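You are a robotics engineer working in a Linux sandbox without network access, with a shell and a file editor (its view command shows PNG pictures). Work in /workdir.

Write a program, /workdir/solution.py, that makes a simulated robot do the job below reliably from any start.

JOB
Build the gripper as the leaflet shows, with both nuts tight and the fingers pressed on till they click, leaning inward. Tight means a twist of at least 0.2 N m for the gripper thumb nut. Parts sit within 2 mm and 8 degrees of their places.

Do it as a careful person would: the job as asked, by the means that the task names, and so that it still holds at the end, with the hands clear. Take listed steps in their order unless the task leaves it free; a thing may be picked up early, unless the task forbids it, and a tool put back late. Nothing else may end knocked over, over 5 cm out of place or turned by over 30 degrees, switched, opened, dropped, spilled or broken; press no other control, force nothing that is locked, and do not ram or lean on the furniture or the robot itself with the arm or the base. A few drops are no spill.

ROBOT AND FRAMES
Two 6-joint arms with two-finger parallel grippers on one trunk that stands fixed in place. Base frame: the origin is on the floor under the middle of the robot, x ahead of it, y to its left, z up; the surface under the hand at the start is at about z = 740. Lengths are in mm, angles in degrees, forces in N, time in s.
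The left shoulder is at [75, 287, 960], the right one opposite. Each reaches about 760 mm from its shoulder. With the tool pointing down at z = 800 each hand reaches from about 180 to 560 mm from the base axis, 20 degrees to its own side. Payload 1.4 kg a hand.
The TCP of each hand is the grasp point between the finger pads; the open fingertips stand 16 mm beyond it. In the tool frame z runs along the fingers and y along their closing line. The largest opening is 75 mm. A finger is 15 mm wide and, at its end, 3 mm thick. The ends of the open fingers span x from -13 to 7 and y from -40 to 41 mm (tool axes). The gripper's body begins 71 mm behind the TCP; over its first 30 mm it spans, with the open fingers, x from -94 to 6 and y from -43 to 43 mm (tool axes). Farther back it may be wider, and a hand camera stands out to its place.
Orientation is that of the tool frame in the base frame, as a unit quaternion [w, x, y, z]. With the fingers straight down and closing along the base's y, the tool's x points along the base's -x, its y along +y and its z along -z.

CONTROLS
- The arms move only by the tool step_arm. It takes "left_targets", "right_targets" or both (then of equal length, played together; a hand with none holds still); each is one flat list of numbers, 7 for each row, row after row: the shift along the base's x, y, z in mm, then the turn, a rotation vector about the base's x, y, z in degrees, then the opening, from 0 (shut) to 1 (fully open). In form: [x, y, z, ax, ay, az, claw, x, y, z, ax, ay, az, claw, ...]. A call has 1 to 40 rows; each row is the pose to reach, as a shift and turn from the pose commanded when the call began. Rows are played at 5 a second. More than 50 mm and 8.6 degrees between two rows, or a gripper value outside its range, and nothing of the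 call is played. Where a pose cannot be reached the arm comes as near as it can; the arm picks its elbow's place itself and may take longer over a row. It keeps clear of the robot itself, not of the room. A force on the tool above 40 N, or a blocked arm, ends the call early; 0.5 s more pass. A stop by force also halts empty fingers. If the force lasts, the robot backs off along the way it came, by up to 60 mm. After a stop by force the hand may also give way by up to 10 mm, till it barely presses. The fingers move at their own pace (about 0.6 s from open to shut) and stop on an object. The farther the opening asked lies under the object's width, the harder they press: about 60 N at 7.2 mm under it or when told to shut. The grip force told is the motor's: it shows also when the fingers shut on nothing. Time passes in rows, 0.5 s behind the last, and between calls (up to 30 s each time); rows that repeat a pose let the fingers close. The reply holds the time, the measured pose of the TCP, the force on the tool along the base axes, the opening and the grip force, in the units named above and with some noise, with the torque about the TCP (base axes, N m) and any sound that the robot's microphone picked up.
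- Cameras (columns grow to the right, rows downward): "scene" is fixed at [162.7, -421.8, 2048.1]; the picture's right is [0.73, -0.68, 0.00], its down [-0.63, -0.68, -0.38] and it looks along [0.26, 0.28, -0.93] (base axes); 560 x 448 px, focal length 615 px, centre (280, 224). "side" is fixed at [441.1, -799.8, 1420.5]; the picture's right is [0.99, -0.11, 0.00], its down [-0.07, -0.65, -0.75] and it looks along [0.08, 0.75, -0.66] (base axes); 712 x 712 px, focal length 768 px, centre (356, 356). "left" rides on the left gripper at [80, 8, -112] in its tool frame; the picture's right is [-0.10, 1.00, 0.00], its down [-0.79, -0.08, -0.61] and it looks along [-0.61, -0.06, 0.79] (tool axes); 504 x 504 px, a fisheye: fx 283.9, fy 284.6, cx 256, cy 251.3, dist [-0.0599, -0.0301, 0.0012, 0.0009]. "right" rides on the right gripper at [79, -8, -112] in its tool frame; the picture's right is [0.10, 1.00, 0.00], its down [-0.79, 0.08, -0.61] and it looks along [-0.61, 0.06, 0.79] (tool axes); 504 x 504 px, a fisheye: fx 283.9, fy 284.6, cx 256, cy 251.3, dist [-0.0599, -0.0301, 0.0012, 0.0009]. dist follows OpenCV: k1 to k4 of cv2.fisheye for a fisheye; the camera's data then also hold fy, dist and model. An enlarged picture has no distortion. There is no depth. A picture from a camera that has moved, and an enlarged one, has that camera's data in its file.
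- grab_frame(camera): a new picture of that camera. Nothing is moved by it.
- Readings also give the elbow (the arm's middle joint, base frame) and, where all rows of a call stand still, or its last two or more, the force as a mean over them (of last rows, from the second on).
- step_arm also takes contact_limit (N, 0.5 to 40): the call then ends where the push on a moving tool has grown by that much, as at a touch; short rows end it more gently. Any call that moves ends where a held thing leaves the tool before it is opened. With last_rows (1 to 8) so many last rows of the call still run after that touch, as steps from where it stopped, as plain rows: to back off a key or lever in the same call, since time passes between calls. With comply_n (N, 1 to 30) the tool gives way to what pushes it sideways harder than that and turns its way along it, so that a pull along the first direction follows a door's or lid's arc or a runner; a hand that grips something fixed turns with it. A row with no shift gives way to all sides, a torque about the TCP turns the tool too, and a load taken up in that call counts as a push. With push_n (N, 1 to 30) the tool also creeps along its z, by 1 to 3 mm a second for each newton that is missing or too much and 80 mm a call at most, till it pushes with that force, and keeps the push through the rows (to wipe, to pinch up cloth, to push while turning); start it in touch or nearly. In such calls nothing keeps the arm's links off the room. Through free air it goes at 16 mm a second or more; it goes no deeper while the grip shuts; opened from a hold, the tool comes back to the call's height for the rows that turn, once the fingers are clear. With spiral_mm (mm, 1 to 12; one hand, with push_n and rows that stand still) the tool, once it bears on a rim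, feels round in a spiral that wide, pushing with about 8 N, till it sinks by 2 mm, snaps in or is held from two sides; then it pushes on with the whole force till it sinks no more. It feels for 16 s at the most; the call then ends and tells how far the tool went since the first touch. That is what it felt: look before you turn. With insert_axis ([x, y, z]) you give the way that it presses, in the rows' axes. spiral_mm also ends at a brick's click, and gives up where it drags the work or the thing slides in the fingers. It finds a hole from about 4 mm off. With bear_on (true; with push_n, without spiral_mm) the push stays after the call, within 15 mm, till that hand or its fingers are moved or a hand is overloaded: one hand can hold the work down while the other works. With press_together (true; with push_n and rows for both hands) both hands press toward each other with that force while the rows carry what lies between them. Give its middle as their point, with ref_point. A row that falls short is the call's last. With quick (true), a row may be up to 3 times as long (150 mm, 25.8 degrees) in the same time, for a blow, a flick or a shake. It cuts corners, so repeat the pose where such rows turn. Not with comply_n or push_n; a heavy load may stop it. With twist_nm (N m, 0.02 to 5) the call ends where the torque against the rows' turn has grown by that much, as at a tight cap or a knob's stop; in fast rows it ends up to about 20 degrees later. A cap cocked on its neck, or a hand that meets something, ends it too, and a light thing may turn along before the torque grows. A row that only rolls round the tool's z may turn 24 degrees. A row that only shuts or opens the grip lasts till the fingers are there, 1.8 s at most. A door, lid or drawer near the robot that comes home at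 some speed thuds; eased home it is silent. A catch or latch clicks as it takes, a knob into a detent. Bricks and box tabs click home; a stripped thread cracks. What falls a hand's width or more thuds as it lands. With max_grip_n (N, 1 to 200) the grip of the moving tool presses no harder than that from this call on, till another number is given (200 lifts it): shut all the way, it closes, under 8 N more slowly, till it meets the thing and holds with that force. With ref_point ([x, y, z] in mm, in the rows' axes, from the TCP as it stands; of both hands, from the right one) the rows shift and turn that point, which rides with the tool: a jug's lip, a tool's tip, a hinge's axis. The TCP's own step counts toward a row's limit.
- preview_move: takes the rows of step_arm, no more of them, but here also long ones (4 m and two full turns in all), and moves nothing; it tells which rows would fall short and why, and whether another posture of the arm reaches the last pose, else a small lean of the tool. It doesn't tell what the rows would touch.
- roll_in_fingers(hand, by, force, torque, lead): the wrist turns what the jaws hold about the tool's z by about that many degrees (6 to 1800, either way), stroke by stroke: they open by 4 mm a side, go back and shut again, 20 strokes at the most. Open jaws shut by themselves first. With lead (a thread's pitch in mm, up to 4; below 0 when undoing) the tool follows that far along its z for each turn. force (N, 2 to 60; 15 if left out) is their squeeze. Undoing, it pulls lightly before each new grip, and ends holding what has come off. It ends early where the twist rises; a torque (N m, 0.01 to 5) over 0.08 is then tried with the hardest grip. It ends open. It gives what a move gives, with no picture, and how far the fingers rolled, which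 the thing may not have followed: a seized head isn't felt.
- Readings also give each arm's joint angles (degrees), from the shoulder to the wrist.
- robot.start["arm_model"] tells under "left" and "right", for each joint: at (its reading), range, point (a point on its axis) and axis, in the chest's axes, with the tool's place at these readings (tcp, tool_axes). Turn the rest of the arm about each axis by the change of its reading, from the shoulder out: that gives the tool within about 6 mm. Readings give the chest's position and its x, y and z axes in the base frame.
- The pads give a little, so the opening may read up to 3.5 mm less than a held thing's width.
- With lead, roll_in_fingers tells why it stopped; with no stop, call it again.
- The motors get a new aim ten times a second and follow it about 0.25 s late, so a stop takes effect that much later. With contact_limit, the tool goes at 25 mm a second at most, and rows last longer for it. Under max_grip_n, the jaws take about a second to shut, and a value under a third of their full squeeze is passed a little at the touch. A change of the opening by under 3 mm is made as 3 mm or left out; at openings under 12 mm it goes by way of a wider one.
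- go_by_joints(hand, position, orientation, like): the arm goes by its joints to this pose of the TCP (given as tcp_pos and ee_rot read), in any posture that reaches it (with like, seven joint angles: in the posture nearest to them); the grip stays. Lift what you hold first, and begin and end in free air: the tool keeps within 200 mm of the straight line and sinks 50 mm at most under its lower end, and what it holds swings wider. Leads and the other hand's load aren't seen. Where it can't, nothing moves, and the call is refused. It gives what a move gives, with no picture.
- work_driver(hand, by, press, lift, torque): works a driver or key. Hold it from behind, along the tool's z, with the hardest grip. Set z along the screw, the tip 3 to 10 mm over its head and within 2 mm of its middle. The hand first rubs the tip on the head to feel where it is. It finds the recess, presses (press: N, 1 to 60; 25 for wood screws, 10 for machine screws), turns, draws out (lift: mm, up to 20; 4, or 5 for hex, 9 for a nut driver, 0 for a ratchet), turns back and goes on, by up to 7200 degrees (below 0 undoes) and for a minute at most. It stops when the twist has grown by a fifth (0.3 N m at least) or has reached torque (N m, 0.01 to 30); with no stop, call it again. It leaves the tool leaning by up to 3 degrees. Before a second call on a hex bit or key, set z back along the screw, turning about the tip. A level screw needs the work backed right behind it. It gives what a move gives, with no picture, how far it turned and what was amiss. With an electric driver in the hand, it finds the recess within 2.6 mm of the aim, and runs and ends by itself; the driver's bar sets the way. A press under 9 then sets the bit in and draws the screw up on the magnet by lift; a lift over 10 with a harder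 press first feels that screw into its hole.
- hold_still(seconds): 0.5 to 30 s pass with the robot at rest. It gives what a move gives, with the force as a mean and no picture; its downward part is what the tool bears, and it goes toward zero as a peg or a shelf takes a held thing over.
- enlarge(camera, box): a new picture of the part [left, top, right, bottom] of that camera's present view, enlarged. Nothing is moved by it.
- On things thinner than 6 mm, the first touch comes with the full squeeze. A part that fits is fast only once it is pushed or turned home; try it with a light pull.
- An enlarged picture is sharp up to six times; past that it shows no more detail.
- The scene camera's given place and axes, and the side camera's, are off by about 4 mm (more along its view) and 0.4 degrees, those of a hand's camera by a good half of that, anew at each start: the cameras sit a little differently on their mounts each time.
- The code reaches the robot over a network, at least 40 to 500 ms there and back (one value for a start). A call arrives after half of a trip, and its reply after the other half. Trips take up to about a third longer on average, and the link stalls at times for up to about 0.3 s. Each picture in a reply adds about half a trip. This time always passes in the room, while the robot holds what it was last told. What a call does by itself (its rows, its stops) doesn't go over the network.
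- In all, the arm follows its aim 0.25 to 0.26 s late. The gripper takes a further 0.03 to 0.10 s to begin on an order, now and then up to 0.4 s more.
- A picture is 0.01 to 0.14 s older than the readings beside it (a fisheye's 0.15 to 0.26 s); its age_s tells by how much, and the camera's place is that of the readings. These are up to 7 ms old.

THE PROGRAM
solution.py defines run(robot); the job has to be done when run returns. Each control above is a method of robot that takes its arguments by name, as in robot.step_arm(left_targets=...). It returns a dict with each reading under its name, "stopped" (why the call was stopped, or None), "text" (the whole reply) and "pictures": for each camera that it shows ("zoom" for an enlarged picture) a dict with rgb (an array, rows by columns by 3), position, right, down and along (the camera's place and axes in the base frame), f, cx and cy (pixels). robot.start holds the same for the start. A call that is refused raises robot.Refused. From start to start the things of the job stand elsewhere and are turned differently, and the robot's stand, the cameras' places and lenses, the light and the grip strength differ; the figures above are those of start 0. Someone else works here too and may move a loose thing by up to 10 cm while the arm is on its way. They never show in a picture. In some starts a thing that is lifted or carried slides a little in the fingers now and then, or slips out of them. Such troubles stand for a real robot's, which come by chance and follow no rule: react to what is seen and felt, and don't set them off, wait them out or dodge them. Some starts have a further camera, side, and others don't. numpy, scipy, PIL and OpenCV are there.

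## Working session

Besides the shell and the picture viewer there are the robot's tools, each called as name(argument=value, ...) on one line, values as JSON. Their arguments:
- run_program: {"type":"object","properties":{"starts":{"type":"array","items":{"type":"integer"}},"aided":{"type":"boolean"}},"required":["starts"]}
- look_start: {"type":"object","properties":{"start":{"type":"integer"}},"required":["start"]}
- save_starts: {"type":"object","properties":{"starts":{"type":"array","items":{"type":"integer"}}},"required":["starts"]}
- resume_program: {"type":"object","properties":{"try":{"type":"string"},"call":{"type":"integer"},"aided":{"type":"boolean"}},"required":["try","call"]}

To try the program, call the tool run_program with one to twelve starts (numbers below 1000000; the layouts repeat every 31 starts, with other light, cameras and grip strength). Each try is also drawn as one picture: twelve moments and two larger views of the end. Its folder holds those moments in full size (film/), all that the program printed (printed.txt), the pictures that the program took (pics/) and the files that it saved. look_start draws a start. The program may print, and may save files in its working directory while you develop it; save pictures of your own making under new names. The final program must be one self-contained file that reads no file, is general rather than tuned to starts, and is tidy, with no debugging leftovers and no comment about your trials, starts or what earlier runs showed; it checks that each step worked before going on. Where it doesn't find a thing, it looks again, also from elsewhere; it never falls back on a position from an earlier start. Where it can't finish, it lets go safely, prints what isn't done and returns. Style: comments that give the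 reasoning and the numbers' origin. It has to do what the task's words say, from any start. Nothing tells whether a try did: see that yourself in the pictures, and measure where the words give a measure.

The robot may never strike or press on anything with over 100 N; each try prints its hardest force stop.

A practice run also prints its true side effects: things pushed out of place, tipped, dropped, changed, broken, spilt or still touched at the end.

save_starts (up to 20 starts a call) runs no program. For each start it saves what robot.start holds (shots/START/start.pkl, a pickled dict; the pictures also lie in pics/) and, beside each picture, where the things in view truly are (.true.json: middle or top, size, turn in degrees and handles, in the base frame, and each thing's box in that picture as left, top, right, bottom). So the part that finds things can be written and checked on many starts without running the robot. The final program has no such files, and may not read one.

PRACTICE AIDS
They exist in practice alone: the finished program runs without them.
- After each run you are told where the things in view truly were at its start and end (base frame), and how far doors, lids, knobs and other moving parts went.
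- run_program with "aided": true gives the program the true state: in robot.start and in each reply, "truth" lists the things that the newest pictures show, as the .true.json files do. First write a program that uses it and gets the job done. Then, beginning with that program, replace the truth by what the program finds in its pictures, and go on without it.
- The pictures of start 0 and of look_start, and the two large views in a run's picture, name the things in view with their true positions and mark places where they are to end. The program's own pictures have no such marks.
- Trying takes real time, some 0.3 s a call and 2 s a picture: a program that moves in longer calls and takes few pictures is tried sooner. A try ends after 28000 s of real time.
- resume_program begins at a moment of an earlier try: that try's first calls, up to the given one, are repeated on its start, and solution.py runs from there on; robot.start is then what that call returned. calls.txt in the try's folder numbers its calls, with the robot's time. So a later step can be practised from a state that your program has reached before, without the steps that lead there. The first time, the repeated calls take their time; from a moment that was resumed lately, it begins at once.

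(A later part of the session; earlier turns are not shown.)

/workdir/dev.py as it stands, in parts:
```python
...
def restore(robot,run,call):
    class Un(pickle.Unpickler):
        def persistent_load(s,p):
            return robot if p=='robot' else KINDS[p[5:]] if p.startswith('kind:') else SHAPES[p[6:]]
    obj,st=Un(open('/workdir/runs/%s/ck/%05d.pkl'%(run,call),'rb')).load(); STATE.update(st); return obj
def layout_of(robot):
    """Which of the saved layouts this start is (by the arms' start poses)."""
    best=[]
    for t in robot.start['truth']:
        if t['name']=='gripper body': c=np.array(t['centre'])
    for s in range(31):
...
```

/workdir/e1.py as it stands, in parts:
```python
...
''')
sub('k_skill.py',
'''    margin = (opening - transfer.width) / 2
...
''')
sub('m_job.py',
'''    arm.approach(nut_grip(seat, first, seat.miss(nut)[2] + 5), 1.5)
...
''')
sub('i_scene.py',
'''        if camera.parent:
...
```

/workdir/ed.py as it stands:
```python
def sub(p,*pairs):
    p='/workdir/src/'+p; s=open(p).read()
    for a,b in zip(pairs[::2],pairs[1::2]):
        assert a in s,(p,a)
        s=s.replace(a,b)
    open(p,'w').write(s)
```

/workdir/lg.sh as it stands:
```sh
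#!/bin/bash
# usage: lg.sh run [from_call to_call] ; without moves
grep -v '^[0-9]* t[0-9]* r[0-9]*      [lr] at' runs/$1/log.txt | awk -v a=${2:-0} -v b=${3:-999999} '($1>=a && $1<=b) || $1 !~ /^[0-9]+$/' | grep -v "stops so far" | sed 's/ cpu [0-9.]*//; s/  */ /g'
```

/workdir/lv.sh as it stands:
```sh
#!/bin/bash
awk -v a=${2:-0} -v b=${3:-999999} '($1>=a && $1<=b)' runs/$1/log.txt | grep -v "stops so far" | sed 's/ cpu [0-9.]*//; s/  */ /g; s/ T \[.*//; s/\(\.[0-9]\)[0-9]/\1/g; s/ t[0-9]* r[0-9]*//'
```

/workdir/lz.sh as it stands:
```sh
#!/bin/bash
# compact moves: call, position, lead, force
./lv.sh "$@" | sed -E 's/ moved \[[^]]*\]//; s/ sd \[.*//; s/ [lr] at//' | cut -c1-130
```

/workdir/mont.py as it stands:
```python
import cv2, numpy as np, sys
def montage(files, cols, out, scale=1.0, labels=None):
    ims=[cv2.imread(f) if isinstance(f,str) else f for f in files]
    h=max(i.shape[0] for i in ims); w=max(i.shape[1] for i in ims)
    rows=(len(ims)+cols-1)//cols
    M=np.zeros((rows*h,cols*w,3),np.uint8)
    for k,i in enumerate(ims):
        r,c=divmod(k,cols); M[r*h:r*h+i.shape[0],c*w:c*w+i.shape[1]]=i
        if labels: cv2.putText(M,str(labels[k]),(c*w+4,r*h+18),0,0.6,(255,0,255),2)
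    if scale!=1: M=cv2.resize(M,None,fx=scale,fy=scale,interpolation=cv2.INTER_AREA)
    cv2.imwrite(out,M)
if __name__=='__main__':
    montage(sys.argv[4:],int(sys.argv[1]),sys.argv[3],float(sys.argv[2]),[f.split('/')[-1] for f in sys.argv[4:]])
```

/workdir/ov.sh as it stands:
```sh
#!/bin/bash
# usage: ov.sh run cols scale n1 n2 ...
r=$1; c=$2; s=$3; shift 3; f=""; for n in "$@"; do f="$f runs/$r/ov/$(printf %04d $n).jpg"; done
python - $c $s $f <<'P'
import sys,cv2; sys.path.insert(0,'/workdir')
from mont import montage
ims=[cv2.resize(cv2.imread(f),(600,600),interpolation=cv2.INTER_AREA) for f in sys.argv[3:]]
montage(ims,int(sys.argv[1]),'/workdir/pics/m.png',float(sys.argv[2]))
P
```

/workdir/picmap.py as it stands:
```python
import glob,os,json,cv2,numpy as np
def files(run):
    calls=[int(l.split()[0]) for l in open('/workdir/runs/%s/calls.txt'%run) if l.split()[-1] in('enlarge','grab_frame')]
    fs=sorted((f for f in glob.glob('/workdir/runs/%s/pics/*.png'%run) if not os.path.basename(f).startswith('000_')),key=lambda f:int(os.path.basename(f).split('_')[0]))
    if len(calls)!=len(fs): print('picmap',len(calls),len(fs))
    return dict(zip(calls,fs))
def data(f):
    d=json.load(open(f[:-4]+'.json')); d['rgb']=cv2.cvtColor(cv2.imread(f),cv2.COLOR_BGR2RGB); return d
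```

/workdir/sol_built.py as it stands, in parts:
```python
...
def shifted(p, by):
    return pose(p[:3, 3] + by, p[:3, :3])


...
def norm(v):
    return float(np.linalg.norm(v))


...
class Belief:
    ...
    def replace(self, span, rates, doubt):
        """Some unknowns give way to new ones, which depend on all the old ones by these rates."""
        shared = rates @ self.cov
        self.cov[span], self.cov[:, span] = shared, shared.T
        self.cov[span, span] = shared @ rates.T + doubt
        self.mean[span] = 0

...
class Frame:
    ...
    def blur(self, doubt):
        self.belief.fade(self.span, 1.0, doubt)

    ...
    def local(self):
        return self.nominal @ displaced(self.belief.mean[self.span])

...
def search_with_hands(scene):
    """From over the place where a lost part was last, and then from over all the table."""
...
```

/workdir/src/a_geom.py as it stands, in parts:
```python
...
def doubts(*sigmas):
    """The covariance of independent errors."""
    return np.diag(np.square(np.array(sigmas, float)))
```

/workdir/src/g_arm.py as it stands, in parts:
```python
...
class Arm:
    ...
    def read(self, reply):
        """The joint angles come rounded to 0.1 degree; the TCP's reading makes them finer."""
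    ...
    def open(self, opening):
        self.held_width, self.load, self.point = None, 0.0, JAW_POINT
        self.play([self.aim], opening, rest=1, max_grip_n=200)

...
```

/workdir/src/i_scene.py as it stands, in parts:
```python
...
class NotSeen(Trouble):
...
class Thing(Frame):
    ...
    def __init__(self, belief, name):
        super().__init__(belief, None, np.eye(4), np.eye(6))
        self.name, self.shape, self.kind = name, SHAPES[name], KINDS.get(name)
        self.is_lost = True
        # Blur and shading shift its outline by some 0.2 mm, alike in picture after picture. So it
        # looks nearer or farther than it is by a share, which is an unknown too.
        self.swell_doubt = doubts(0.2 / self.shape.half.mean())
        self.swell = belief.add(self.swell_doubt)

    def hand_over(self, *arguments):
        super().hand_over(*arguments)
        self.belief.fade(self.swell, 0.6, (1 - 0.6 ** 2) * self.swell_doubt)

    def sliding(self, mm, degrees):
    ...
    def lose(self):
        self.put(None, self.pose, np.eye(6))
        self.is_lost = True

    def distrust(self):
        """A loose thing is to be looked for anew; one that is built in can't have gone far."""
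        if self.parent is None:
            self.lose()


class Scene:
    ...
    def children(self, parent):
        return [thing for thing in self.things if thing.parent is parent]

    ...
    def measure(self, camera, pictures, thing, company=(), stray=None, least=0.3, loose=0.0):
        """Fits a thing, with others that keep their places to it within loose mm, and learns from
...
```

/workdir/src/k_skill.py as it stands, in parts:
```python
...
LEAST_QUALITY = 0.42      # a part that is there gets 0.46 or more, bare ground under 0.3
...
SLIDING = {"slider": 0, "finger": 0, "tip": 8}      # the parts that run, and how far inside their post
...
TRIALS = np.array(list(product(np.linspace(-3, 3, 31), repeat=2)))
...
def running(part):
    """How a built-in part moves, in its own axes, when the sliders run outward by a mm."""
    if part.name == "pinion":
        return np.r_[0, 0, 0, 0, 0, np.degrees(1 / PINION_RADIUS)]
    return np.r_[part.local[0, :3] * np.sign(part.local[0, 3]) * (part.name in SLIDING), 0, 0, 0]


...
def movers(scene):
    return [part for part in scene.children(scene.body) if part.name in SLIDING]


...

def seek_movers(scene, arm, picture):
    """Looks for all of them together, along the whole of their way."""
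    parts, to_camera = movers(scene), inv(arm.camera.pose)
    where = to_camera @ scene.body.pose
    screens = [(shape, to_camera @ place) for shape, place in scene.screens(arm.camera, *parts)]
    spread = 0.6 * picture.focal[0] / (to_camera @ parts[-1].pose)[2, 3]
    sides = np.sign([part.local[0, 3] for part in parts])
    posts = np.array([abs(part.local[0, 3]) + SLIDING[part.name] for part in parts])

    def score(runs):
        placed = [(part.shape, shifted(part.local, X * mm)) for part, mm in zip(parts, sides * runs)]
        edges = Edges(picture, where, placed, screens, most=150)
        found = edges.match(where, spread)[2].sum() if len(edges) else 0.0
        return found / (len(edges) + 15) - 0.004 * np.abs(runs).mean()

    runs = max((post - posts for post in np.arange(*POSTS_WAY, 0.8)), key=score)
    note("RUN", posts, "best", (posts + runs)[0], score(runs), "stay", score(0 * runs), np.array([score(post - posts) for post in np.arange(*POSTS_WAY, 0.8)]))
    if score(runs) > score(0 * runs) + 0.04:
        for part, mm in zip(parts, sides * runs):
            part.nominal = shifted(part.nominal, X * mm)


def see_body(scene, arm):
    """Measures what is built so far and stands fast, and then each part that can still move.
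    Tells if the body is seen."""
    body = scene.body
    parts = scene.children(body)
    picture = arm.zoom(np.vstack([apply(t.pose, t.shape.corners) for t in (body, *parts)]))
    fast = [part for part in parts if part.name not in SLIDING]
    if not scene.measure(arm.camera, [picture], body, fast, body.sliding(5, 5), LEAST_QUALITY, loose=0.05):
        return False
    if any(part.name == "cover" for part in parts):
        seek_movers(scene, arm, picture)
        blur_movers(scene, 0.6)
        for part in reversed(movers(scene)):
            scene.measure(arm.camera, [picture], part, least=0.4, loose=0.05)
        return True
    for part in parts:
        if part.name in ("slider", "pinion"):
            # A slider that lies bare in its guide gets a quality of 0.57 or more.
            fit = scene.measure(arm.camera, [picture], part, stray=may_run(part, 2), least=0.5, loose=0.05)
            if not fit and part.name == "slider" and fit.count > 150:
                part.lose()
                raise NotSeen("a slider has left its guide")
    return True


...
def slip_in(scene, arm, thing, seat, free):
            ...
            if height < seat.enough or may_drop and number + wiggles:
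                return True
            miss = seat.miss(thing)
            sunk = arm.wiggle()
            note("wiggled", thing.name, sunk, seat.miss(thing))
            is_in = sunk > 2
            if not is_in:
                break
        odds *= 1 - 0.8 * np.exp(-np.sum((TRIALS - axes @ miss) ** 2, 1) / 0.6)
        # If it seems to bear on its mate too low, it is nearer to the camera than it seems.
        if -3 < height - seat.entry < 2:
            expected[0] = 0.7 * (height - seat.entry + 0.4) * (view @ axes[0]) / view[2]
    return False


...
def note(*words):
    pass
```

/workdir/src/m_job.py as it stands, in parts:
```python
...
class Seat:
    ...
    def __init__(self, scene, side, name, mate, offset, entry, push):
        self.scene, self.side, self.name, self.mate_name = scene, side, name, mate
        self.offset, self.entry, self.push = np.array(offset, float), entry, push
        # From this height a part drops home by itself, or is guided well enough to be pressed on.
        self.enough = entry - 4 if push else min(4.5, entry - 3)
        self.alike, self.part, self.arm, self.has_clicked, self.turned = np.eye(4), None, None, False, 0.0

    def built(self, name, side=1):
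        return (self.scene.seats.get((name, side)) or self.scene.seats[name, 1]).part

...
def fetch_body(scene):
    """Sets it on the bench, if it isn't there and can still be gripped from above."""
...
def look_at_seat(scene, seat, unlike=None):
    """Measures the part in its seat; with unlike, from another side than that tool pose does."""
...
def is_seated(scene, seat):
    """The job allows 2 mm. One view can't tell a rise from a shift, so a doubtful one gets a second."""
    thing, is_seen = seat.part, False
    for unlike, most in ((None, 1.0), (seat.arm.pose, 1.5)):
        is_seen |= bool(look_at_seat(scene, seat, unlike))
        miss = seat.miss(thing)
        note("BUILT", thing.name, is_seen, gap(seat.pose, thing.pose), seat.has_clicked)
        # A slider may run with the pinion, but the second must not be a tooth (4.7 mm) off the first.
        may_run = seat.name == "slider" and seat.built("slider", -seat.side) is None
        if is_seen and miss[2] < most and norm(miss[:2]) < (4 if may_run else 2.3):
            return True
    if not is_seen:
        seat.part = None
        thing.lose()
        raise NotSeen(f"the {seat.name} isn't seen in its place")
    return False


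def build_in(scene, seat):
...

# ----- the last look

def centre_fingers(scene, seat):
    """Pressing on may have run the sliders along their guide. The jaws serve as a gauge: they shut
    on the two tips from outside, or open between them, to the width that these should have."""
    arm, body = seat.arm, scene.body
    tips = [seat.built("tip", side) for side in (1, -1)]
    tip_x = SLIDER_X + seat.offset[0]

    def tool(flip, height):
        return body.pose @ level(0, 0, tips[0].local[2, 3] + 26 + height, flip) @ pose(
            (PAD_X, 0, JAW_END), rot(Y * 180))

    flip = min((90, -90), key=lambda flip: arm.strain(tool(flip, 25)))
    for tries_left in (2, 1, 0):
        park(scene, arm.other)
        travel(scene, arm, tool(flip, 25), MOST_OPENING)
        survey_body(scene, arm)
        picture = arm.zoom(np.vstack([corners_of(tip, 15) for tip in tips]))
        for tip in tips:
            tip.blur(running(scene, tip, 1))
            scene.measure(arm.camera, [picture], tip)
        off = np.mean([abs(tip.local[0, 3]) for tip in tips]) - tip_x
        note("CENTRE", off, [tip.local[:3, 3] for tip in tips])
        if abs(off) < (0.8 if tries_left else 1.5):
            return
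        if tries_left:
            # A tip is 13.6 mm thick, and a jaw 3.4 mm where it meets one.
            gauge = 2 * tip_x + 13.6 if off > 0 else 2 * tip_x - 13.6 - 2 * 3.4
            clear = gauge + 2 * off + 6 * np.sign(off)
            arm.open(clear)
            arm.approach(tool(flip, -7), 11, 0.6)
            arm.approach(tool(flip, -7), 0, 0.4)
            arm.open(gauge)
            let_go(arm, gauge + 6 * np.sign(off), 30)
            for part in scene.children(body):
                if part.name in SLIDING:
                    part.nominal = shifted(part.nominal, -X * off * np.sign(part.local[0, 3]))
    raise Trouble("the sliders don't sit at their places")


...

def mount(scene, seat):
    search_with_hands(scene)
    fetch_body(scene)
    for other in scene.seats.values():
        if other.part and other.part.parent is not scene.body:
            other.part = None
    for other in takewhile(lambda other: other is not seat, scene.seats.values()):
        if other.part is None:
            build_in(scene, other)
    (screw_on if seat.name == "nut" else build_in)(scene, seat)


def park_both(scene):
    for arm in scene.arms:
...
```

```bash
cd /workdir && python - <<'EOF'
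from ed import sub
sub('i_scene.py','''        """A loose thing is to be looked for anew; one that is built in can't have gone far."""
        if self.parent is None:
            self.lose()
''','''        """A loose thing is to be looked for anew; one that is built in gets a second chance."""
        if self.parent is None or self.is_doubted:
            self.lose()
        self.is_doubted = True
''','''        self.is_lost = True
        # Blur''','''        self.is_lost, self.is_doubted = True, False
        # Blur''','''        super().hand_over(*arguments)
''','''        super().hand_over(*arguments)
        self.is_doubted = False
''')
sub('k_skill.py','''        odds *= 1 - 0.8 * np.exp(-np.sum((TRIALS - axes @ miss) ** 2, 1) / 0.6)
''','''        for tried, share in ((axes @ miss, 0.8), (trial, 0.4)):
            odds *= 1 - share * np.exp(-np.sum((TRIALS - tried) ** 2, 1) / 0.6)
''')
sub('m_job.py','''        is_seen |= bool(look_at_seat(scene, seat, unlike))
        miss = seat.miss(thing)
        note("BUILT", thing.name, is_seen, gap(seat.pose, thing.pose), seat.has_clicked)
        # A slider may run with the pinion, but the second must not be a tooth (4.7 mm) off the first.
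        may_run = seat.name == "slider" and seat.built("slider", -seat.side) is None
        if is_seen and miss[2] < most and norm(miss[:2]) < (4 if may_run else 2.3):
            return True
''','''        fit, miss = look_at_seat(scene, seat, unlike), seat.miss(thing)
        note("BUILT", thing.name, bool(fit), gap(seat.pose, thing.pose), seat.has_clicked)
        # A slider may run with the pinion, but the second must not be a tooth (4.7 mm) off the first.
        is_free = seat.name == "slider" and seat.built("slider", -seat.side) is None
        if fit and miss[2] < most and norm(miss[:2]) < (4 if is_free else 2.3):
            return True
        is_seen |= bool(fit)
''','''        self.alike, self.part, self.arm, self.has_clicked, self.turned = np.eye(4), None, None, False, 0.0
''','''        self.alike, self.part, self.arm = np.eye(4), None, None
        self.has_clicked, self.turned, self.is_done = False, 0.0, False
''','''def mount(scene, seat):
    search_with_hands(scene)
    fetch_body(scene)
    for other in scene.seats.values():
        if other.part and other.part.parent is not scene.body:
            other.part = None
    for other in takewhile(lambda other: other is not seat, scene.seats.values()):
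        if other.part is None:
            build_in(scene, other)
    (screw_on if seat.name == "nut" else build_in)(scene, seat)


''','','''# ----- the last look

''','''# ----- the steps

def mount(scene, last):
    """Fills that seat, and before it any earlier one whose part has come out."""
    search_with_hands(scene)
    fetch_body(scene)
    for seat in scene.seats.values():
        if seat.part is None or seat.part.parent is not scene.body:
            seat.part, seat.is_done = None, False
    for seat in scene.seats.values():
        if not seat.is_done:
            (screw_on if seat.name == "nut" else build_in)(scene, seat)
            seat.is_done = True
        if seat is last:
            return


''','''    arm, body = seat.arm, scene.body
    tips = [seat''','''    mount(scene, seat)
    arm, body = seat.arm, scene.body
    tips = [seat''','''            tip.blur(running(scene, tip, 1))
            scene.measure(arm.camera, [picture], tip)
''','''            if not scene.measure(arm.camera, [picture], tip, least=LEAST_QUALITY):
                tip.distrust()
                raise NotSeen("a tip isn't seen on its finger")
''','''            for part in scene.children(body):
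                if part.name in SLIDING:
                    part.nominal = shifted(part.nominal, -X * off * np.sign(part.local[0, 3]))
''','''            run_movers(scene, -off)
''')
sub('k_skill.py','''def seek_movers(''','''def run_movers(scene, mm):
    """Notes that they have run outward: all by so much, or each by its own amount."""
    parts = movers(scene)
    for part, by in zip(parts, np.broadcast_to(mm, len(parts))):
        part.nominal = shifted(part.nominal, X * by * np.sign(part.local[0, 3]))


def seek_movers(''','''        for part, mm in zip(parts, sides * runs):
            part.nominal = shifted(part.nominal, X * mm)
''','''        run_movers(scene, runs)
''')
s=open('dev.py').read()
s=s.replace("STATE.update(st); return obj","""STATE.update(st)
    if isinstance(obj,Scene):
        for t in obj.kit+obj.trays: t.__dict__.setdefault('is_doubted',False)
        for a in obj.arms: a.__dict__.setdefault('is_at_rest',False)
        for t in obj.seats.values(): t.__dict__.setdefault('is_done',t.part is not None)
    return obj""")
open('dev.py','w').write(s)
EOF
grep -n takewhile src/*; ./lg.sh 037_start1017 540 760 | cut -c1-170 | grep -v " hyp \|way\|tray" | head -120
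```

```text
src/a_geom.py:2:from itertools import product, takewhile
544 t579 r621 m118 slider +0 held q 0.67 n 137 d [0.02 -0.00 -0.04 0.09 0.05 -0.09] sd [0.08 0.16 0.25] sw 0.6%
544 t579 r621 m119 body +5 q 0.71 n 196 d [0.20 -0.20 0.31 -0.05 -0.05 -0.01] sd [0.19 0.21 0.21] sw -0.2%
544 t579 r621 m120 frame +0 q 0.78 n 152 d [0.01 -0.05 0.00 0.00 0.16 0.05] sd [0.11 0.14 0.18] sw -0.3%
544 t579 r621 m121 pinion +0 q 0.00 n 0 NONE d [0.00 0.00 0.00 0.00 0.00 0.00] sd [0.20 0.43 0.61] sw 0.2%
548 t582 r625 m122 slider +0 held q 0.64 n 137 d [0.01 0.01 -0.04 0.10 0.07 -0.09] sd [0.07 0.14 0.22] sw 0.6%
548 t582 r625 m123 body +5 q 0.70 n 196 d [0.03 0.04 -0.06 0.01 -0.00 0.00] sd [0.16 0.18 0.19] sw -0.2%
548 t582 r625 m124 frame +0 q 0.77 n 138 d [0.03 -0.03 -0.10 0.01 0.17 0.02] sd [0.10 0.12 0.15] sw -0.3%
548 t582 r625 m125 pinion +0 q 0.86 n 15 d [0.13 -0.11 0.10 -0.01 0.03 0.09] sd [0.13 0.42 0.54] sw 0.1%
567 t598 r660 m126 slider +0 held q 0.66 n 137 d [0.09 -0.04 -0.15 0.02 -0.21 0.05] sd [0.11 0.22 0.35] sw 0.6%
567 t598 r661 m127 body +5 q 0.68 n 179 d [0.07 0.13 -0.10 0.02 -0.01 0.03] sd [0.20 0.22 0.20] sw -0.2%
567 t598 r661 m128 frame +0 q 0.74 n 138 d [-0.06 -0.07 -0.04 0.04 -0.64 -0.12] sd [0.11 0.13 0.14] sw -0.3%
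567 t598 r661 m129 pinion +0 q 0.86 n 25 d [0.13 -0.01 -0.01 -0.01 -0.02 0.28] sd [0.11 0.40 0.46] sw 0.1%
567 t598 r661 touched slider [0.79 0.14 0.14 -0.46 -0.25 -0.12]
574 t604 r672 m130 body +6 q 0.61 n 404 d [0.38 -0.29 0.01 -0.05 -0.02 0.01] sd [0.16 0.17 0.20] sw -0.2%
574 t604 r672 m131 pinion +0 q 0.78 n 89 d [-0.35 0.02 -0.04 -0.01 0.11 0.22] sd [0.13 0.37 0.53] sw 0.2%
574 t604 r672 m132 slider +0 q 0.70 n 354 d [0.68 -0.08 0.14 -0.03 0.37 0.05] sd [0.16 0.37 0.57] sw -0.2%
575 t604 r674 m133 slider +0 q 0.67 n 348 d [0.11 -0.00 0.03 0.00 0.24 -0.04] sd [0.10 0.24 0.38] sw -0.3%
575 t604 r674 BUILT slider True [0.59 -0.07 0.04 -0.04 0.62 0.02] False
575 t604 r674 CHECKPOINT 575 step 7 slider 2
575 t604 r674 PLAN slider left cost 0.07 width 12.00 goal 0 tilt 0.01 0.34
577 t609 r679 m134 slider +0 q 0.62 n 386 d [-0.24 0.22 -0.11 0.03 0.05 0.10] sd [0.12 0.17 0.36] sw 0.4%
583 t614 r683 m135 slider +0 q 0.59 n 437 d [-0.30 -0.02 -0.18 -0.01 0.05 0.04] sd [0.11 0.15 0.26] sw 0.4%
594 t624 r694 m136 slider +0 held q 0.57 n 413 d [0.09 -0.23 0.17 -0.28 -0.83 0.07] sd [0.10 0.18 0.34] sw 0.0%
594 t624 r694 CHECKPOINT 594 held slider
596 t629 r700 m137 body +6 q 0.67 n 433 d [0.51 0.27 0.24 0.00 -0.08 0.07] sd [0.17 0.18 0.23] sw -0.1%
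596 t629 r700 m138 pinion +0 q 0.76 n 141 d [-0.11 -0.03 -0.05 -0.13 0.02 0.11] sd [0.17 0.21 0.57] sw 0.3%
596 t629 r700 m139 slider +0 q 0.68 n 329 d [0.16 -0.03 0.03 -0.10 -0.23 0.02] sd [0.15 0.16 0.41] sw -0.1%
597 t629 r702 m140 slider +0 held q 0.61 n 402 d [-0.05 0.00 0.05 0.05 -0.09 0.05] sd [0.08 0.13 0.24] sw 0.0%
605 t636 r709 m141 slider +0 held q 0.61 n 403 d [-0.04 0.02 0.01 0.01 -0.05 0.01] sd [0.07 0.11 0.19] sw -0.0%
605 t636 r709 m142 body +6 q 0.63 n 397 d [-0.02 -0.07 0.09 -0.02 0.04 -0.03] sd [0.19 0.20 0.22] sw -0.1%
605 t636 r709 m143 frame +0 q 0.76 n 118 d [0.19 0.07 -0.04 -0.04 0.13 -0.02] sd [0.11 0.12 0.16] sw -0.2%
605 t636 r710 m144 pinion +0 q 0.78 n 93 d [-0.15 -0.02 0.05 -0.04 0.09 0.18] sd [0.09 0.17 0.42] sw 0.2%
609 t640 r714 m145 slider +0 held q 0.63 n 400 d [-0.02 0.01 0.01 0.02 -0.03 0.01] sd [0.06 0.09 0.17] sw -0.0%
609 t640 r714 m146 body +6 q 0.64 n 406 d [-0.00 0.18 -0.04 0.02 0.03 0.00] sd [0.15 0.16 0.19] sw -0.1%
609 t640 r714 m147 frame +0 q 0.76 n 118 d [0.12 0.22 -0.03 0.01 0.08 0.01] sd [0.10 0.10 0.14] sw -0.2%
609 t640 r714 m148 pinion +0 q 0.78 n 92 d [-0.08 0.03 0.02 -0.03 0.11 0.13] sd [0.09 0.15 0.36] sw 0.2%
619 t648 r727 m149 slider +0 held q 0.63 n 394 d [-0.04 0.07 0.10 0.09 -0.02 0.03] sd [0.09 0.16 0.31] sw -0.0%
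619 t648 r727 m150 body +6 q 0.65 n 388 d [0.01 -0.13 -0.10 0.02 0.08 -0.07] sd [0.19 0.20 0.18] sw -0.1%
619 t648 r727 m151 frame +0 q 0.77 n 118 d [0.11 0.01 -0.11 -0.01 0.03 0.03] sd [0.10 0.11 0.14] sw -0.2%
619 t648 r728 m152 pinion +0 q 0.81 n 81 d [-0.06 -0.02 0.02 -0.04 0.12 0.11] sd [0.09 0.15 0.32] sw 0.1%
619 t648 r728 touched slider [-0.31 0.74 9.87 0.09 -0.33 0.03]
620 t657 r753 wiggled slider 8.94 [-0.37 0.43 1.34]
626 t661 r763 m153 slider +0 held q 0.63 n 308 d [-0.04 -0.02 -0.11 0.03 -0.03 0.02] sd [0.09 0.16 0.30] sw -0.0%
626 t661 r763 m154 body +6 q 0.48 n 394 d [-0.50 -0.40 0.18 0.03 0.00 -0.09] sd [0.19 0.20 0.19] sw -0.2%
626 t661 r763 m155 frame +0 q 0.76 n 122 d [0.14 -0.04 -0.09 -0.00 0.12 0.01] sd [0.10 0.11 0.13] sw -0.2%
626 t661 r763 m156 pinion +0 q 0.79 n 92 d [-0.44 -0.00 0.09 -0.03 0.05 0.26] sd [0.09 0.14 0.29] sw 0.2%
626 t661 r763 touched slider [0.57 0.76 -0.28 0.14 -0.02 -0.00]
633 t668 r773 m157 body +7 q 0.59 n 480 d [0.03 0.50 0.15 0.05 0.01 0.06] sd [0.16 0.17 0.21] sw -0.1%
633 t668 r773 m158 pinion +0 q 0.78 n 147 d [-0.30 0.09 0.05 0.02 0.03 0.08] sd [0.12 0.16 0.36] sw 0.2%
633 t668 r773 m159 slider +0 q 0.70 n 330 d [-0.12 -0.10 0.06 0.01 0.07 -0.13] sd [0.13 0.15 0.33] sw -0.1%
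633 t668 r773 m160 slider +0 q 0.46 n 269 NONE d [0.00 0.00 0.00 0.00 0.00 0.00] sd [0.38 0.61 1.43] sw -0.0%
633 t668 r773 TROUBLE a slider has left its guide
633 t668 r773 CHECKPOINT 633 trouble
640 t675 r780 patch light 1698.00 [333.29 -36.58 744.00]
641 t675 r785 patch light 1167.00 [297.18 -14.23 744.00]
642 t675 r790 m161 slider +0 q 0.36 n 224 d [-1.97 -0.95 -2.35 -6.51 1.42 4.23] sd [0.13 0.24 0.54] sw -0.2%
642 t675 r790 FOUND slider 1.12 [322.26 -31.81 798.04] [0.11 -0.03 0.99] -85.83
646 t686 r797 m164 body +6 q 0.73 n 514 d [-0.14 0.02 -0.62 -0.00 -0.07 0.03] sd [0.33 0.25 1.25] sw -0.0%
647 t686 r799 m165 slider +0 q 0.63 n 257 d [0.61 0.59 -0.62 0.76 -0.22 -2.84] sd [0.75 0.55 2.91] sw -0.6%
648 t686 r799 m166 cover +0 q 0.85 n 314 d [-0.00 0.01 0.02 -0.01 0.00 -0.00] sd [0.09 0.55 1.24] sw 0.0%
649 t686 r800 m167 nut +0 q 0.80 n 97 d [0.01 -0.01 -0.02 0.00 0.00 -0.00] sd [0.56 2.34 4.52] sw 0.1%
650 t686 r801 m168 nut +0 q 0.79 n 97 d [-0.02 0.01 -0.02 0.01 0.00 -0.00] sd [0.41 2.21 4.50] sw 0.1%
651 t686 r802 m169 finger +0 q 0.63 n 320 d [-0.04 0.01 -0.03 0.00 0.02 0.02] sd [0.24 1.10 2.93] sw 1.7%
652 t686 r803 m170 finger +0 q 0.59 n 264 d [-9.07 -11.34 -0.14 -0.04 0.00 -0.28] sd [0.61 1.77 4.58] sw 0.9%
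653 t686 r804 m171 tip +0 q 0.85 n 68 d [-0.02 0.00 -0.08 0.04 -0.01 -0.06] sd [0.40 1.81 4.08] sw 0.5%
654 t686 r805 m172 tip +0 q 0.85 n 68 d [3.70 7.82 0.04 0.00 0.01 0.63] sd [0.83 2.15 5.20] sw -1.3%
654 t686 r806 PLAN slider left cost 0.40 width 12.00 goal 0 tilt 5.94 0.03
656 t695 r812 m173 slider +0 q 0.58 n 303 d [0.64 -0.46 0.85 0.87 -0.35 -0.96] sd [0.12 0.19 0.35] sw -0.3%
661 t699 r817 m174 slider +0 q 0.58 n 334 d [0.26 0.11 1.06 0.29 -0.18 -0.28] sd [0.11 0.16 0.26] sw -0.2%
664 t701 r819 m175 slider +0 q 0.60 n 354 d [0.41 0.16 0.46 0.34 -0.21 -0.07] sd [0.10 0.14 0.22] sw -0.1%
678 t714 r836 m176 slider +0 held q 0.64 n 418 d [0.05 0.33 1.83 3.68 -0.43 -0.02] sd [0.10 0.19 0.33] sw -0.2%
678 t714 r837 CHECKPOINT 678 held slider
680 t717 r841 m177 body +6 q 0.65 n 441 d [0.51 -0.44 0.47 -0.06 -0.17 -0.01] sd [0.17 0.18 0.22] sw -0.0%
680 t717 r841 m178 pinion +0 q 0.77 n 122 d [-0.20 -0.00 -0.14 -0.07 -0.01 0.08] sd [0.15 0.18 0.38] sw 0.3%
680 t717 r841 m179 slider +0 q 0.66 n 336 d [-0.02 -0.12 -0.05 -0.04 -0.17 -0.14] sd [0.13 0.15 0.33] sw 0.0%
681 t717 r842 m180 slider +0 held q 0.62 n 442 d [-0.03 0.01 0.11 0.16 -0.24 0.02] sd [0.08 0.14 0.25] sw -0.2%
690 t725 r852 m181 slider +0 held q 0.62 n 445 d [-0.03 0.02 0.06 0.10 -0.09 0.02] sd [0.07 0.11 0.20] sw -0.2%
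690 t725 r852 m182 body +6 q 0.54 n 413 d [0.16 0.21 0.08 0.02 0.00 0.03] sd [0.19 0.20 0.22] sw -0.0%
690 t725 r852 m183 frame +0 q 0.76 n 119 d [0.39 0.19 0.06 -0.06 0.06 0.05] sd [0.10 0.11 0.15] sw -0.1%
690 t725 r852 m184 pinion +0 q 0.82 n 79 d [-0.34 0.02 0.04 -0.01 0.11 0.15] sd [0.09 0.15 0.29] sw 0.3%
698 t732 r862 m185 slider +0 held q 0.62 n 445 d [-0.02 0.01 0.03 0.03 -0.10 0.02] sd [0.06 0.10 0.17] sw -0.2%
698 t732 r862 m186 body +6 q 0.57 n 378 d [0.00 -0.04 0.19 0.02 -0.00 -0.02] sd [0.16 0.17 0.19] sw -0.0%
698 t732 r863 m187 frame +0 q 0.76 n 118 d [0.21 0.04 0.04 -0.03 0.01 0.01] sd [0.10 0.11 0.14] sw -0.0%
698 t732 r863 m188 pinion +0 q 0.85 n 57 d [-0.24 0.01 0.05 -0.01 0.03 0.13] sd [0.08 0.14 0.26] sw 0.3%
717 t748 r900 m189 slider +0 held q 0.61 n 374 d [-0.02 0.06 0.02 0.57 -0.09 0.04] sd [0.09 0.18 0.30] sw -0.2%
717 t748 r900 m190 body +6 q 0.56 n 394 d [-0.22 0.32 -0.17 0.10 0.07 -0.11] sd [0.20 0.21 0.20] sw -0.0%
717 t748 r900 m191 frame +0 q 0.76 n 119 d [0.25 0.12 -0.11 -0.03 0.07 0.06] sd [0.10 0.11 0.14] sw -0.0%
717 t748 r900 m192 pinion +0 q 0.83 n 75 d [-0.25 0.03 0.04 0.01 0.02 0.14] sd [0.09 0.14 0.24] sw 0.3%
717 t748 r900 touched slider [0.85 -0.42 -0.53 -0.07 -0.77 0.33]
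724 t754 r911 m193 body +7 q 0.63 n 523 d [-0.07 -0.22 0.15 -0.02 -0.02 0.00] sd [0.16 0.17 0.20] sw -0.0%
724 t754 r911 m194 pinion +0 q 0.82 n 115 d [-0.26 0.01 0.02 -0.01 0.04 0.05] sd [0.12 0.16 0.31] sw 0.3%
724 t754 r911 m195 slider +0 q 0.67 n 338 d [-0.04 -0.06 0.06 0.01 0.11 -0.04] sd [0.12 0.14 0.28] sw 0.0%
724 t754 r911 m196 slider +0 q 0.48 n 354 NONE d [0.00 0.00 0.00 0.00 0.00 0.00] sd [0.38 0.69 1.38] sw -0.1%
724 t754 r911 TROUBLE a slider has left its guide
724 t754 r911 CHECKPOINT 724 trouble
731 t760 r918 patch light 1750.00 [334.83 -42.42 744.00]
732 t760 r921 patch light 1174.00 [298.09 -18.76 744.00]
733 t760 r926 m197 slider +0 q 0.46 n 250 d [-0.48 -1.21 -1.74 -10.05 -0.21 1.76] sd [0.13 0.26 0.48] sw -0.9%
733 t760 r926 FOUND slider 1.10 [323.52 -32.71 799.85] [0.18 0.00 0.98] -87.95
737 t771 r934 m200 body +6 q 0.74 n 519 d [0.09 -0.16 -0.23 -0.02 -0.04 0.03] sd [0.27 0.21 1.02] sw 0.0%
738 t771 r935 m201 slider +0 q 0.56 n 264 d [-0.20 0.95 -0.14 1.19 0.41 0.08] sd [0.73 0.55 2.83] sw -1.2%
739 t771 r935 m202 cover +0 q 0.85 n 314 d [0.00 0.01 0.02 -0.01 0.00 -0.00] sd [0.08 0.47 1.06] sw 0.1%
740 t771 r936 m203 nut +0 q 0.80 n 97 d [0.01 -0.00 -0.01 0.00 0.00 -0.00] sd [0.45 1.92 3.71] sw 0.1%
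741 t771 r937 m204 nut +0 q 0.79 n 97 d [-0.01 -0.00 -0.01 0.00 0.00 -0.00] sd [0.33 1.82 3.70] sw 0.1%
742 t771 r938 m205 finger +0 q 0.64 n 320 d [-0.01 0.00 -0.02 0.00 0.01 0.01] sd [0.19 0.90 2.41] sw 1.8%
743 t771 r939 m206 finger +0 q 0.60 n 264 d [0.02 -0.01 -0.03 -0.02 -0.01 -0.01] sd [0.46 1.35 3.49] sw 1.2%
744 t771 r940 m207 tip +0 q 0.85 n 68 d [-0.01 -0.03 -0.06 0.03 -0.01 -0.06] sd [0.33 1.49 3.35] sw 0.5%
745 t771 r941 m208 tip +0 q 0.85 n 68 d [-0.04 -0.00 0.01 -0.00 0.00 0.15] sd [0.66 1.73 4.20] sw -1.5%
745 t771 r942 PLAN slider left cost 0.63 width 12.00 goal 0 tilt 8.93 0.20
747 t780 r946 m209 slider +0 q 0.58 n 304 d [0.23 -0.37 -0.63 0.47 -0.02 -0.95] sd [0.12 0.20 0.33] sw -1.1%
753 t785 r950 m210 slider +0 q 0.49 n 310 d [0.19 0.48 0.89 0.25 0.05 -0.32] sd [0.11 0.17 0.25] sw -1.1%
757 t788 r953 m211 slider +0 q 0.48 n 327 d [0.13 0.18 0.22 0.24 0.05 -0.19] sd [0.10 0.15 0.22] sw -1.0%grep: src/__pycache__: Is a directory
```

```bash
cd /workdir && ./ov.sh 037_start1017 3 1.0 153 157 160 175 196 211; ./lz.sh 037_start1017 619 633 | cut -c1-220 | grep -v " m1"; ./lg.sh 037_start1017 757 900 | cut -c1-170 | grep "slider" | tail -22
```

```text
619 touched slider [-0.3 0.7 9.8 0.0 -0.3 0.0]
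620 [322.6 -28.0 836.2] aim+ [0.0 -0.0 0.0] lead [-0.9 -0.4 -4.1] p 6.7 w 11.2 F [-1.3 1.9 0.5]
620 wiggled slider 8.9 [-0.3 0.4 1.3]
621 [322.7 -28.0 835.8] aim+ [-1.1 1.6 -8.3] lead [-2.1 1.4 -12.1] p 0.0 w 11.2 F [1.8 -2.0 3.6]
622 [322.6 -28.0 835.5] aim+ [-0.0 0.0 -1.5] lead [-2.0 1.3 -13.3] p 0.9 w 11.2 F [0.7 -0.5 4.8]
623 [322.7 -28.1 835.6] aim+ [-0.0 0.0 -1.5] lead [-1.2 2.3 -14.9] p 1.6 w 11.2 F [2.6 -4.0 6.3]
624 [322.7 -28.1 835.7] aim+ [-0.0 0.0 -1.5] lead [-1.5 2.1 -16.5] p 3.1 w 11.2 F [3.5 -4.6 6.0]
625 [322.8 -28.2 835.4] aim+ [-0.0 0.0 -1.5] lead [-1.9 1.9 -17.7] p 4.6 w 11.2 F [3.2 -3.5 7.6]
626 touched slider [0.5 0.7 -0.2 0.1 -0.0 -0.0]
627 [322.4 -27.4 835.7] aim+ [-0.2 0.3 10.5] lead [-1.5 1.7 -8.2] p 5.9 w 11.2 F [-5.9 8.6 -0.8]
628 [322.6 -27.6 835.9] aim+ [0.0 0.0 0.0] lead [-2.2 1.7 -8.4] p 0.0 w 28.1 F [-0.5 1.2 -0.7]
629 [322.2 -27.6 837.4] aim+ [1.7 -2.1 12.9] lead [0.2 -0.0 2.8] p 0.0 w 28.1 F [3.6 -4.3 -2.1]
630 [322.6 -26.6 840.8] aim+ [1.1 0.7 8.5] lead [0.2 -0.8 7.9] p 0.0 w 28.1 F [1.9 -1.7 -1.7]
631 [323.4 -27.0 855.1] aim+ [1.1 -1.4 14.5] lead [0.5 -2.0 8.2] p 0.0 w 28.1 F [-0.2 -0.8 -3.0]
632 [323.7 -27.6 868.1] aim+ [-0.2 -0.3 11.3] lead [0.4 -1.6 6.4] p 0.0 w 28.1 F [0.5 0.0 -1.3]
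633 TROUBLE a slider has left its guide
633 CHECKPOINT 633 trouble
757 t788 r953 m211 slider +0 q 0.48 n 327 d [0.13 0.18 0.22 0.24 0.05 -0.19] sd [0.10 0.15 0.22] sw -1.0%
769 t798 r967 m212 slider +0 held q 0.66 n 420 d [0.07 0.17 3.33 8.58 -0.24 -0.24] sd [0.10 0.20 0.35] sw -0.5%
769 t798 r967 CHECKPOINT 769 held slider
771 t802 r972 m215 slider +0 q 0.68 n 331 d [-0.01 0.01 0.02 0.03 0.08 0.04] sd [0.16 0.15 0.30] sw 0.1%
772 t802 r973 m216 slider +0 held q 0.61 n 425 d [0.01 -0.12 -0.31 -0.29 -0.20 -0.03] sd [0.08 0.15 0.24] sw -0.4%
779 t808 r981 m217 slider +0 held q 0.63 n 424 d [-0.01 -0.03 -0.09 -0.11 -0.06 -0.00] sd [0.07 0.13 0.19] sw -0.4%
786 t814 r988 m221 slider +0 held q 0.64 n 427 d [-0.01 -0.02 -0.07 -0.09 -0.07 0.01] sd [0.06 0.11 0.17] sw -0.3%
803 t828 r1017 m225 slider +0 held q 0.62 n 333 d [-0.02 -0.12 -0.31 -0.11 -0.11 0.09] sd [0.08 0.19 0.30] sw -0.3%
803 t828 r1017 touched slider [-0.37 0.05 -0.29 0.06 0.18 -0.20]
810 t834 r1027 m231 slider +0 q 0.68 n 346 d [-0.03 -0.06 0.06 -0.01 0.06 -0.02] sd [0.11 0.14 0.25] sw 0.1%
810 t834 r1027 m232 slider +0 q 0.67 n 396 d [-0.20 0.11 -0.08 -0.06 -0.02 -0.05] sd [0.16 0.29 0.51] sw 0.0%
811 t834 r1028 m233 slider +0 q 0.66 n 399 d [-0.03 0.01 -0.01 -0.03 -0.06 -0.07] sd [0.10 0.19 0.34] sw 0.1%
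811 t834 r1028 BUILT slider True [-0.24 0.08 -0.03 -0.10 -0.08 -0.11] False
```

View /workdir/pics/m.png

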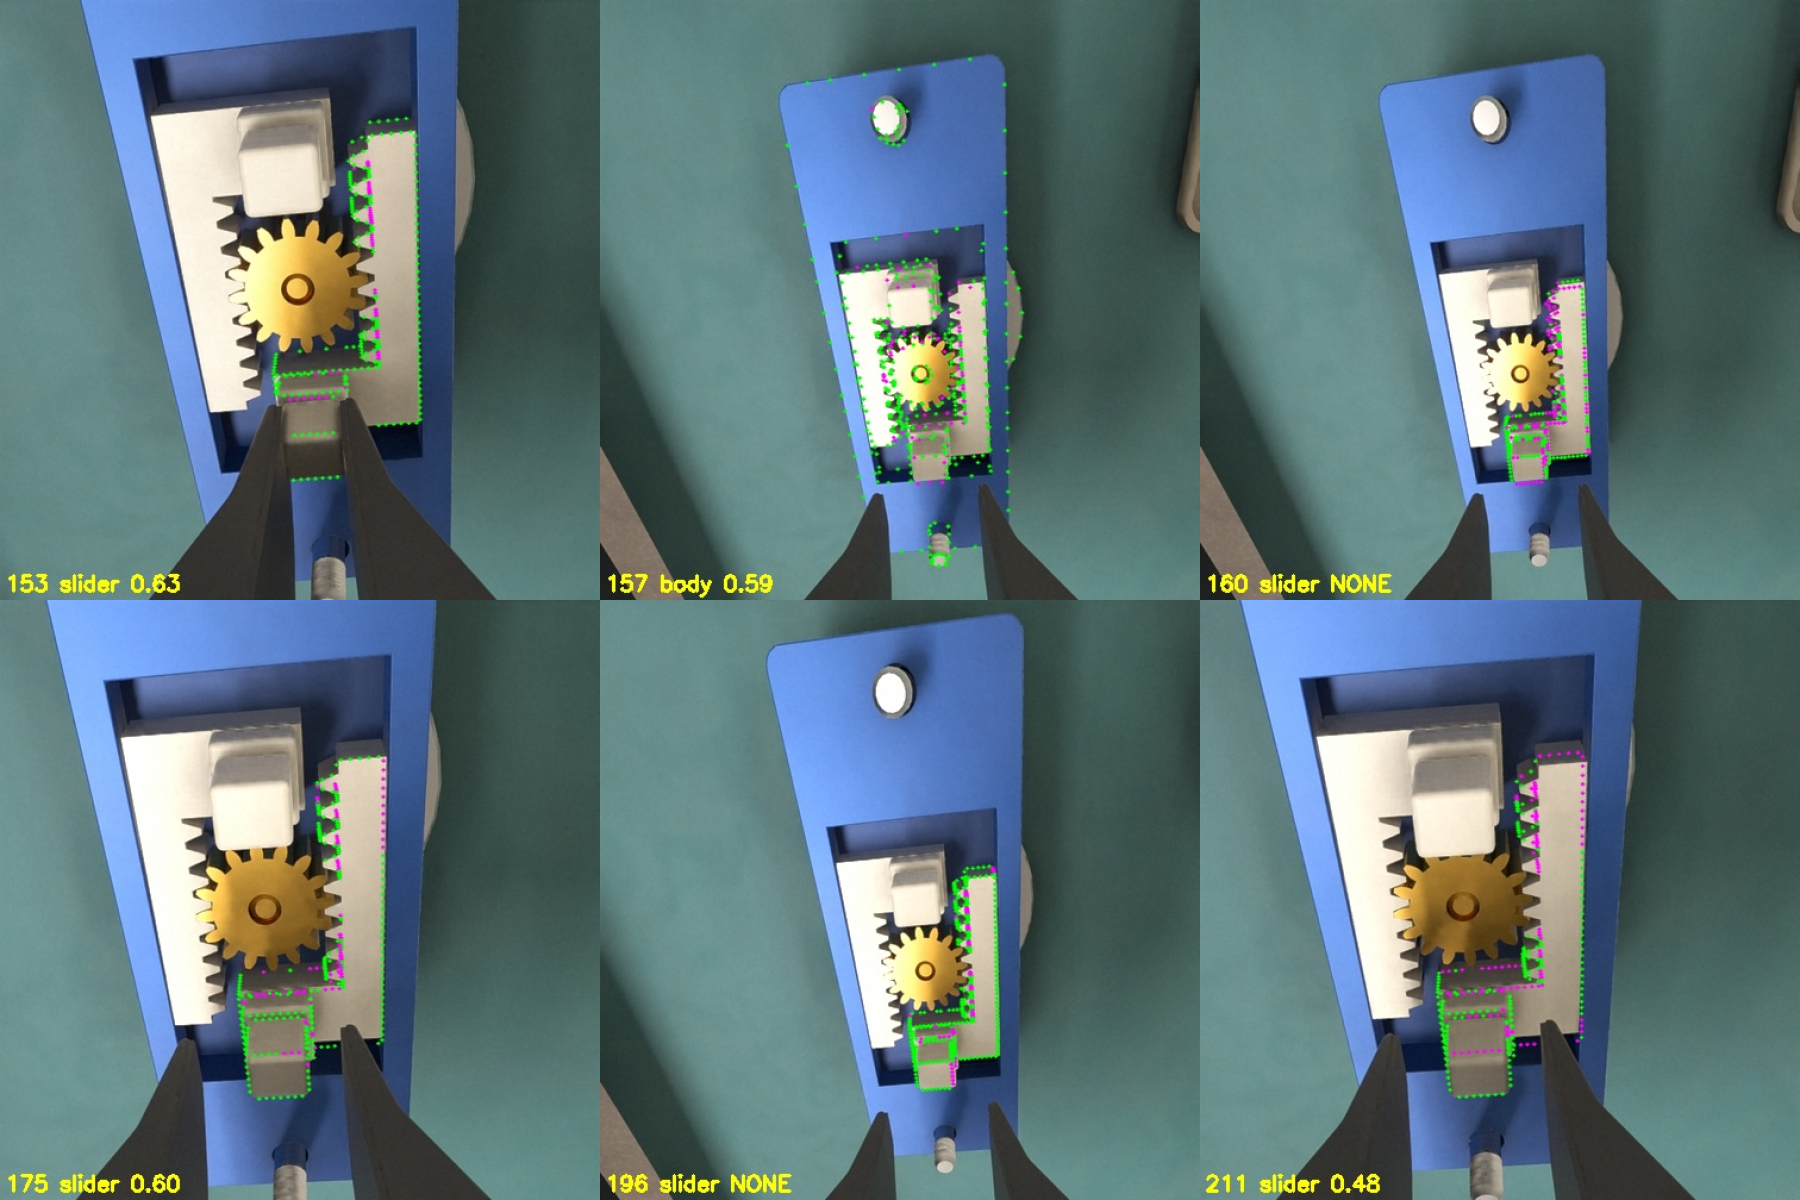

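```bash
cd /workdir && sed -i 's/from itertools import product, takewhile/from itertools import product/' src/a_geom.py && python rs.py 037_start1017 594 596 605 609 619 put 633 | cut -c1-200 | tail -6; python - <<'EOF'
from ed import sub
sub('k_skill.py','''            fit = scene.measure(arm.camera, [picture], part, stray=may_run(part, 2), least=0.5, loose=0.05)
''','''            stray = may_run(part, 2) + doubts(0.8, 0.8, 0.5, 1, 1, 1) * (part.name == "slider")
            fit = scene.measure(arm.camera, [picture], part, stray=stray, least=0.5, loose=0.05)
''')
EOF
python rs.py 037_start1017 594 596 605 609 619 put 633 | cut -c1-200 | tail -6;  python rs.py 037_start1017 678 680 690 698 717 put 724 | cut -c1-200 | tail -6; grep -h "slider +0  q" runs/03[0-7]*/log.txt | awk '{for(i=1;i<=NF;i++) if($i=="q" && $(i+3)>150) print int($(i+1)*20)/20}' | sort | uniq -c
```

```text
0.3721134662628174 [('slider', np.float64(25.7))]
633 t624 r2   m149 body +5  q 0.65 n 284 d [-0.54 0.27 -0.07 0.07 0.05 -0.03] sd [0.15 0.16 0.19] sw -0.1% cpu 0.1
633 t624 r2   m150 pinion +0  q 0.77 n 150 d [-0.52 0.07 0.12 0.03 0.01 0.14] sd [0.12 0.17 0.41] sw 0.2% cpu 0.1
633 t624 r2   m151 slider +0  q 0.70 n 333 d [-0.25 -0.09 0.09 -0.01 0.04 -0.09] sd [0.11 0.12 0.26] sw -0.1% cpu 0.1
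633 t624 r2   m152 slider +0  q 0.54 n 288 d [0.42 0.62 -0.18 -0.17 0.21 0.52] sd [0.17 0.26 0.56] sw -0.2% cpu 0.1
0.45503664016723633 [('slider', np.float64(25.7)), ('slider', np.float64(-25.4))]
0.38417649269104004 [('slider', np.float64(25.7))]
633 t624 r2   m149 body +5  q 0.65 n 284 d [-0.54 0.27 -0.07 0.07 0.05 -0.03] sd [0.15 0.16 0.19] sw -0.1% cpu 0.1
633 t624 r2   m150 pinion +0  q 0.77 n 150 d [-0.52 0.07 0.12 0.03 0.01 0.14] sd [0.12 0.17 0.41] sw 0.2% cpu 0.1
633 t624 r2   m151 slider +0  q 0.70 n 333 d [-0.25 -0.09 0.09 -0.01 0.04 -0.09] sd [0.11 0.12 0.26] sw -0.1% cpu 0.1
633 t624 r2   m152 slider +0  q 0.54 n 288 d [0.42 0.62 -0.18 -0.17 0.21 0.52] sd [0.17 0.26 0.56] sw -0.2% cpu 0.1
0.421475887298584 [('slider', np.float64(25.7)), ('slider', np.float64(-25.4))]
0.3824186325073242 [('slider', np.float64(25.6))]
724 t714 r2   m189 body +5  q 0.68 n 287 d [-0.35 -0.23 -0.07 -0.01 0.01 -0.03] sd [0.15 0.16 0.19] sw -0.0% cpu 0.1
724 t714 r2   m190 pinion +0  q 0.81 n 125 d [-0.37 -0.02 0.06 0.00 0.05 0.05] sd [0.12 0.16 0.31] sw 0.3% cpu 0.1
724 t714 r2   m191 slider +0  q 0.68 n 342 d [-0.10 -0.04 0.06 -0.00 0.05 -0.02] sd [0.11 0.13 0.24] sw 0.0% cpu 0.1
724 t714 r2   m192 slider +0  q 0.46 n 332 NONE d [0.00 0.00 0.00 0.00 0.00 0.00] sd [0.38 0.69 1.39] sw -0.1% cpu 0.1
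TROUBLE a slider has left its guide
      1 0.05
      1 0.3
      1 0.35
      6 0.4
     16 0.45
     15 0.5
     43 0.55
    186 0.6
    119 0.65
     34 0.7
      7 0.75
```

```bash
cd /workdir && python - <<'EOF'
import picmap, cv2, numpy as np
F=picmap.files('037_start1017')
ims=[]
for c in (633,724,810):
    im=cv2.imread(F[c]); h,w=im.shape[:2]
    ims.append(cv2.resize(im[int(h*.38):int(h*.88),int(w*.33):int(w*.73)],(600,750),interpolation=cv2.INTER_CUBIC))
cv2.imwrite('pics/m.png',np.hstack(ims))
EOF
```

```text
(no output)
```

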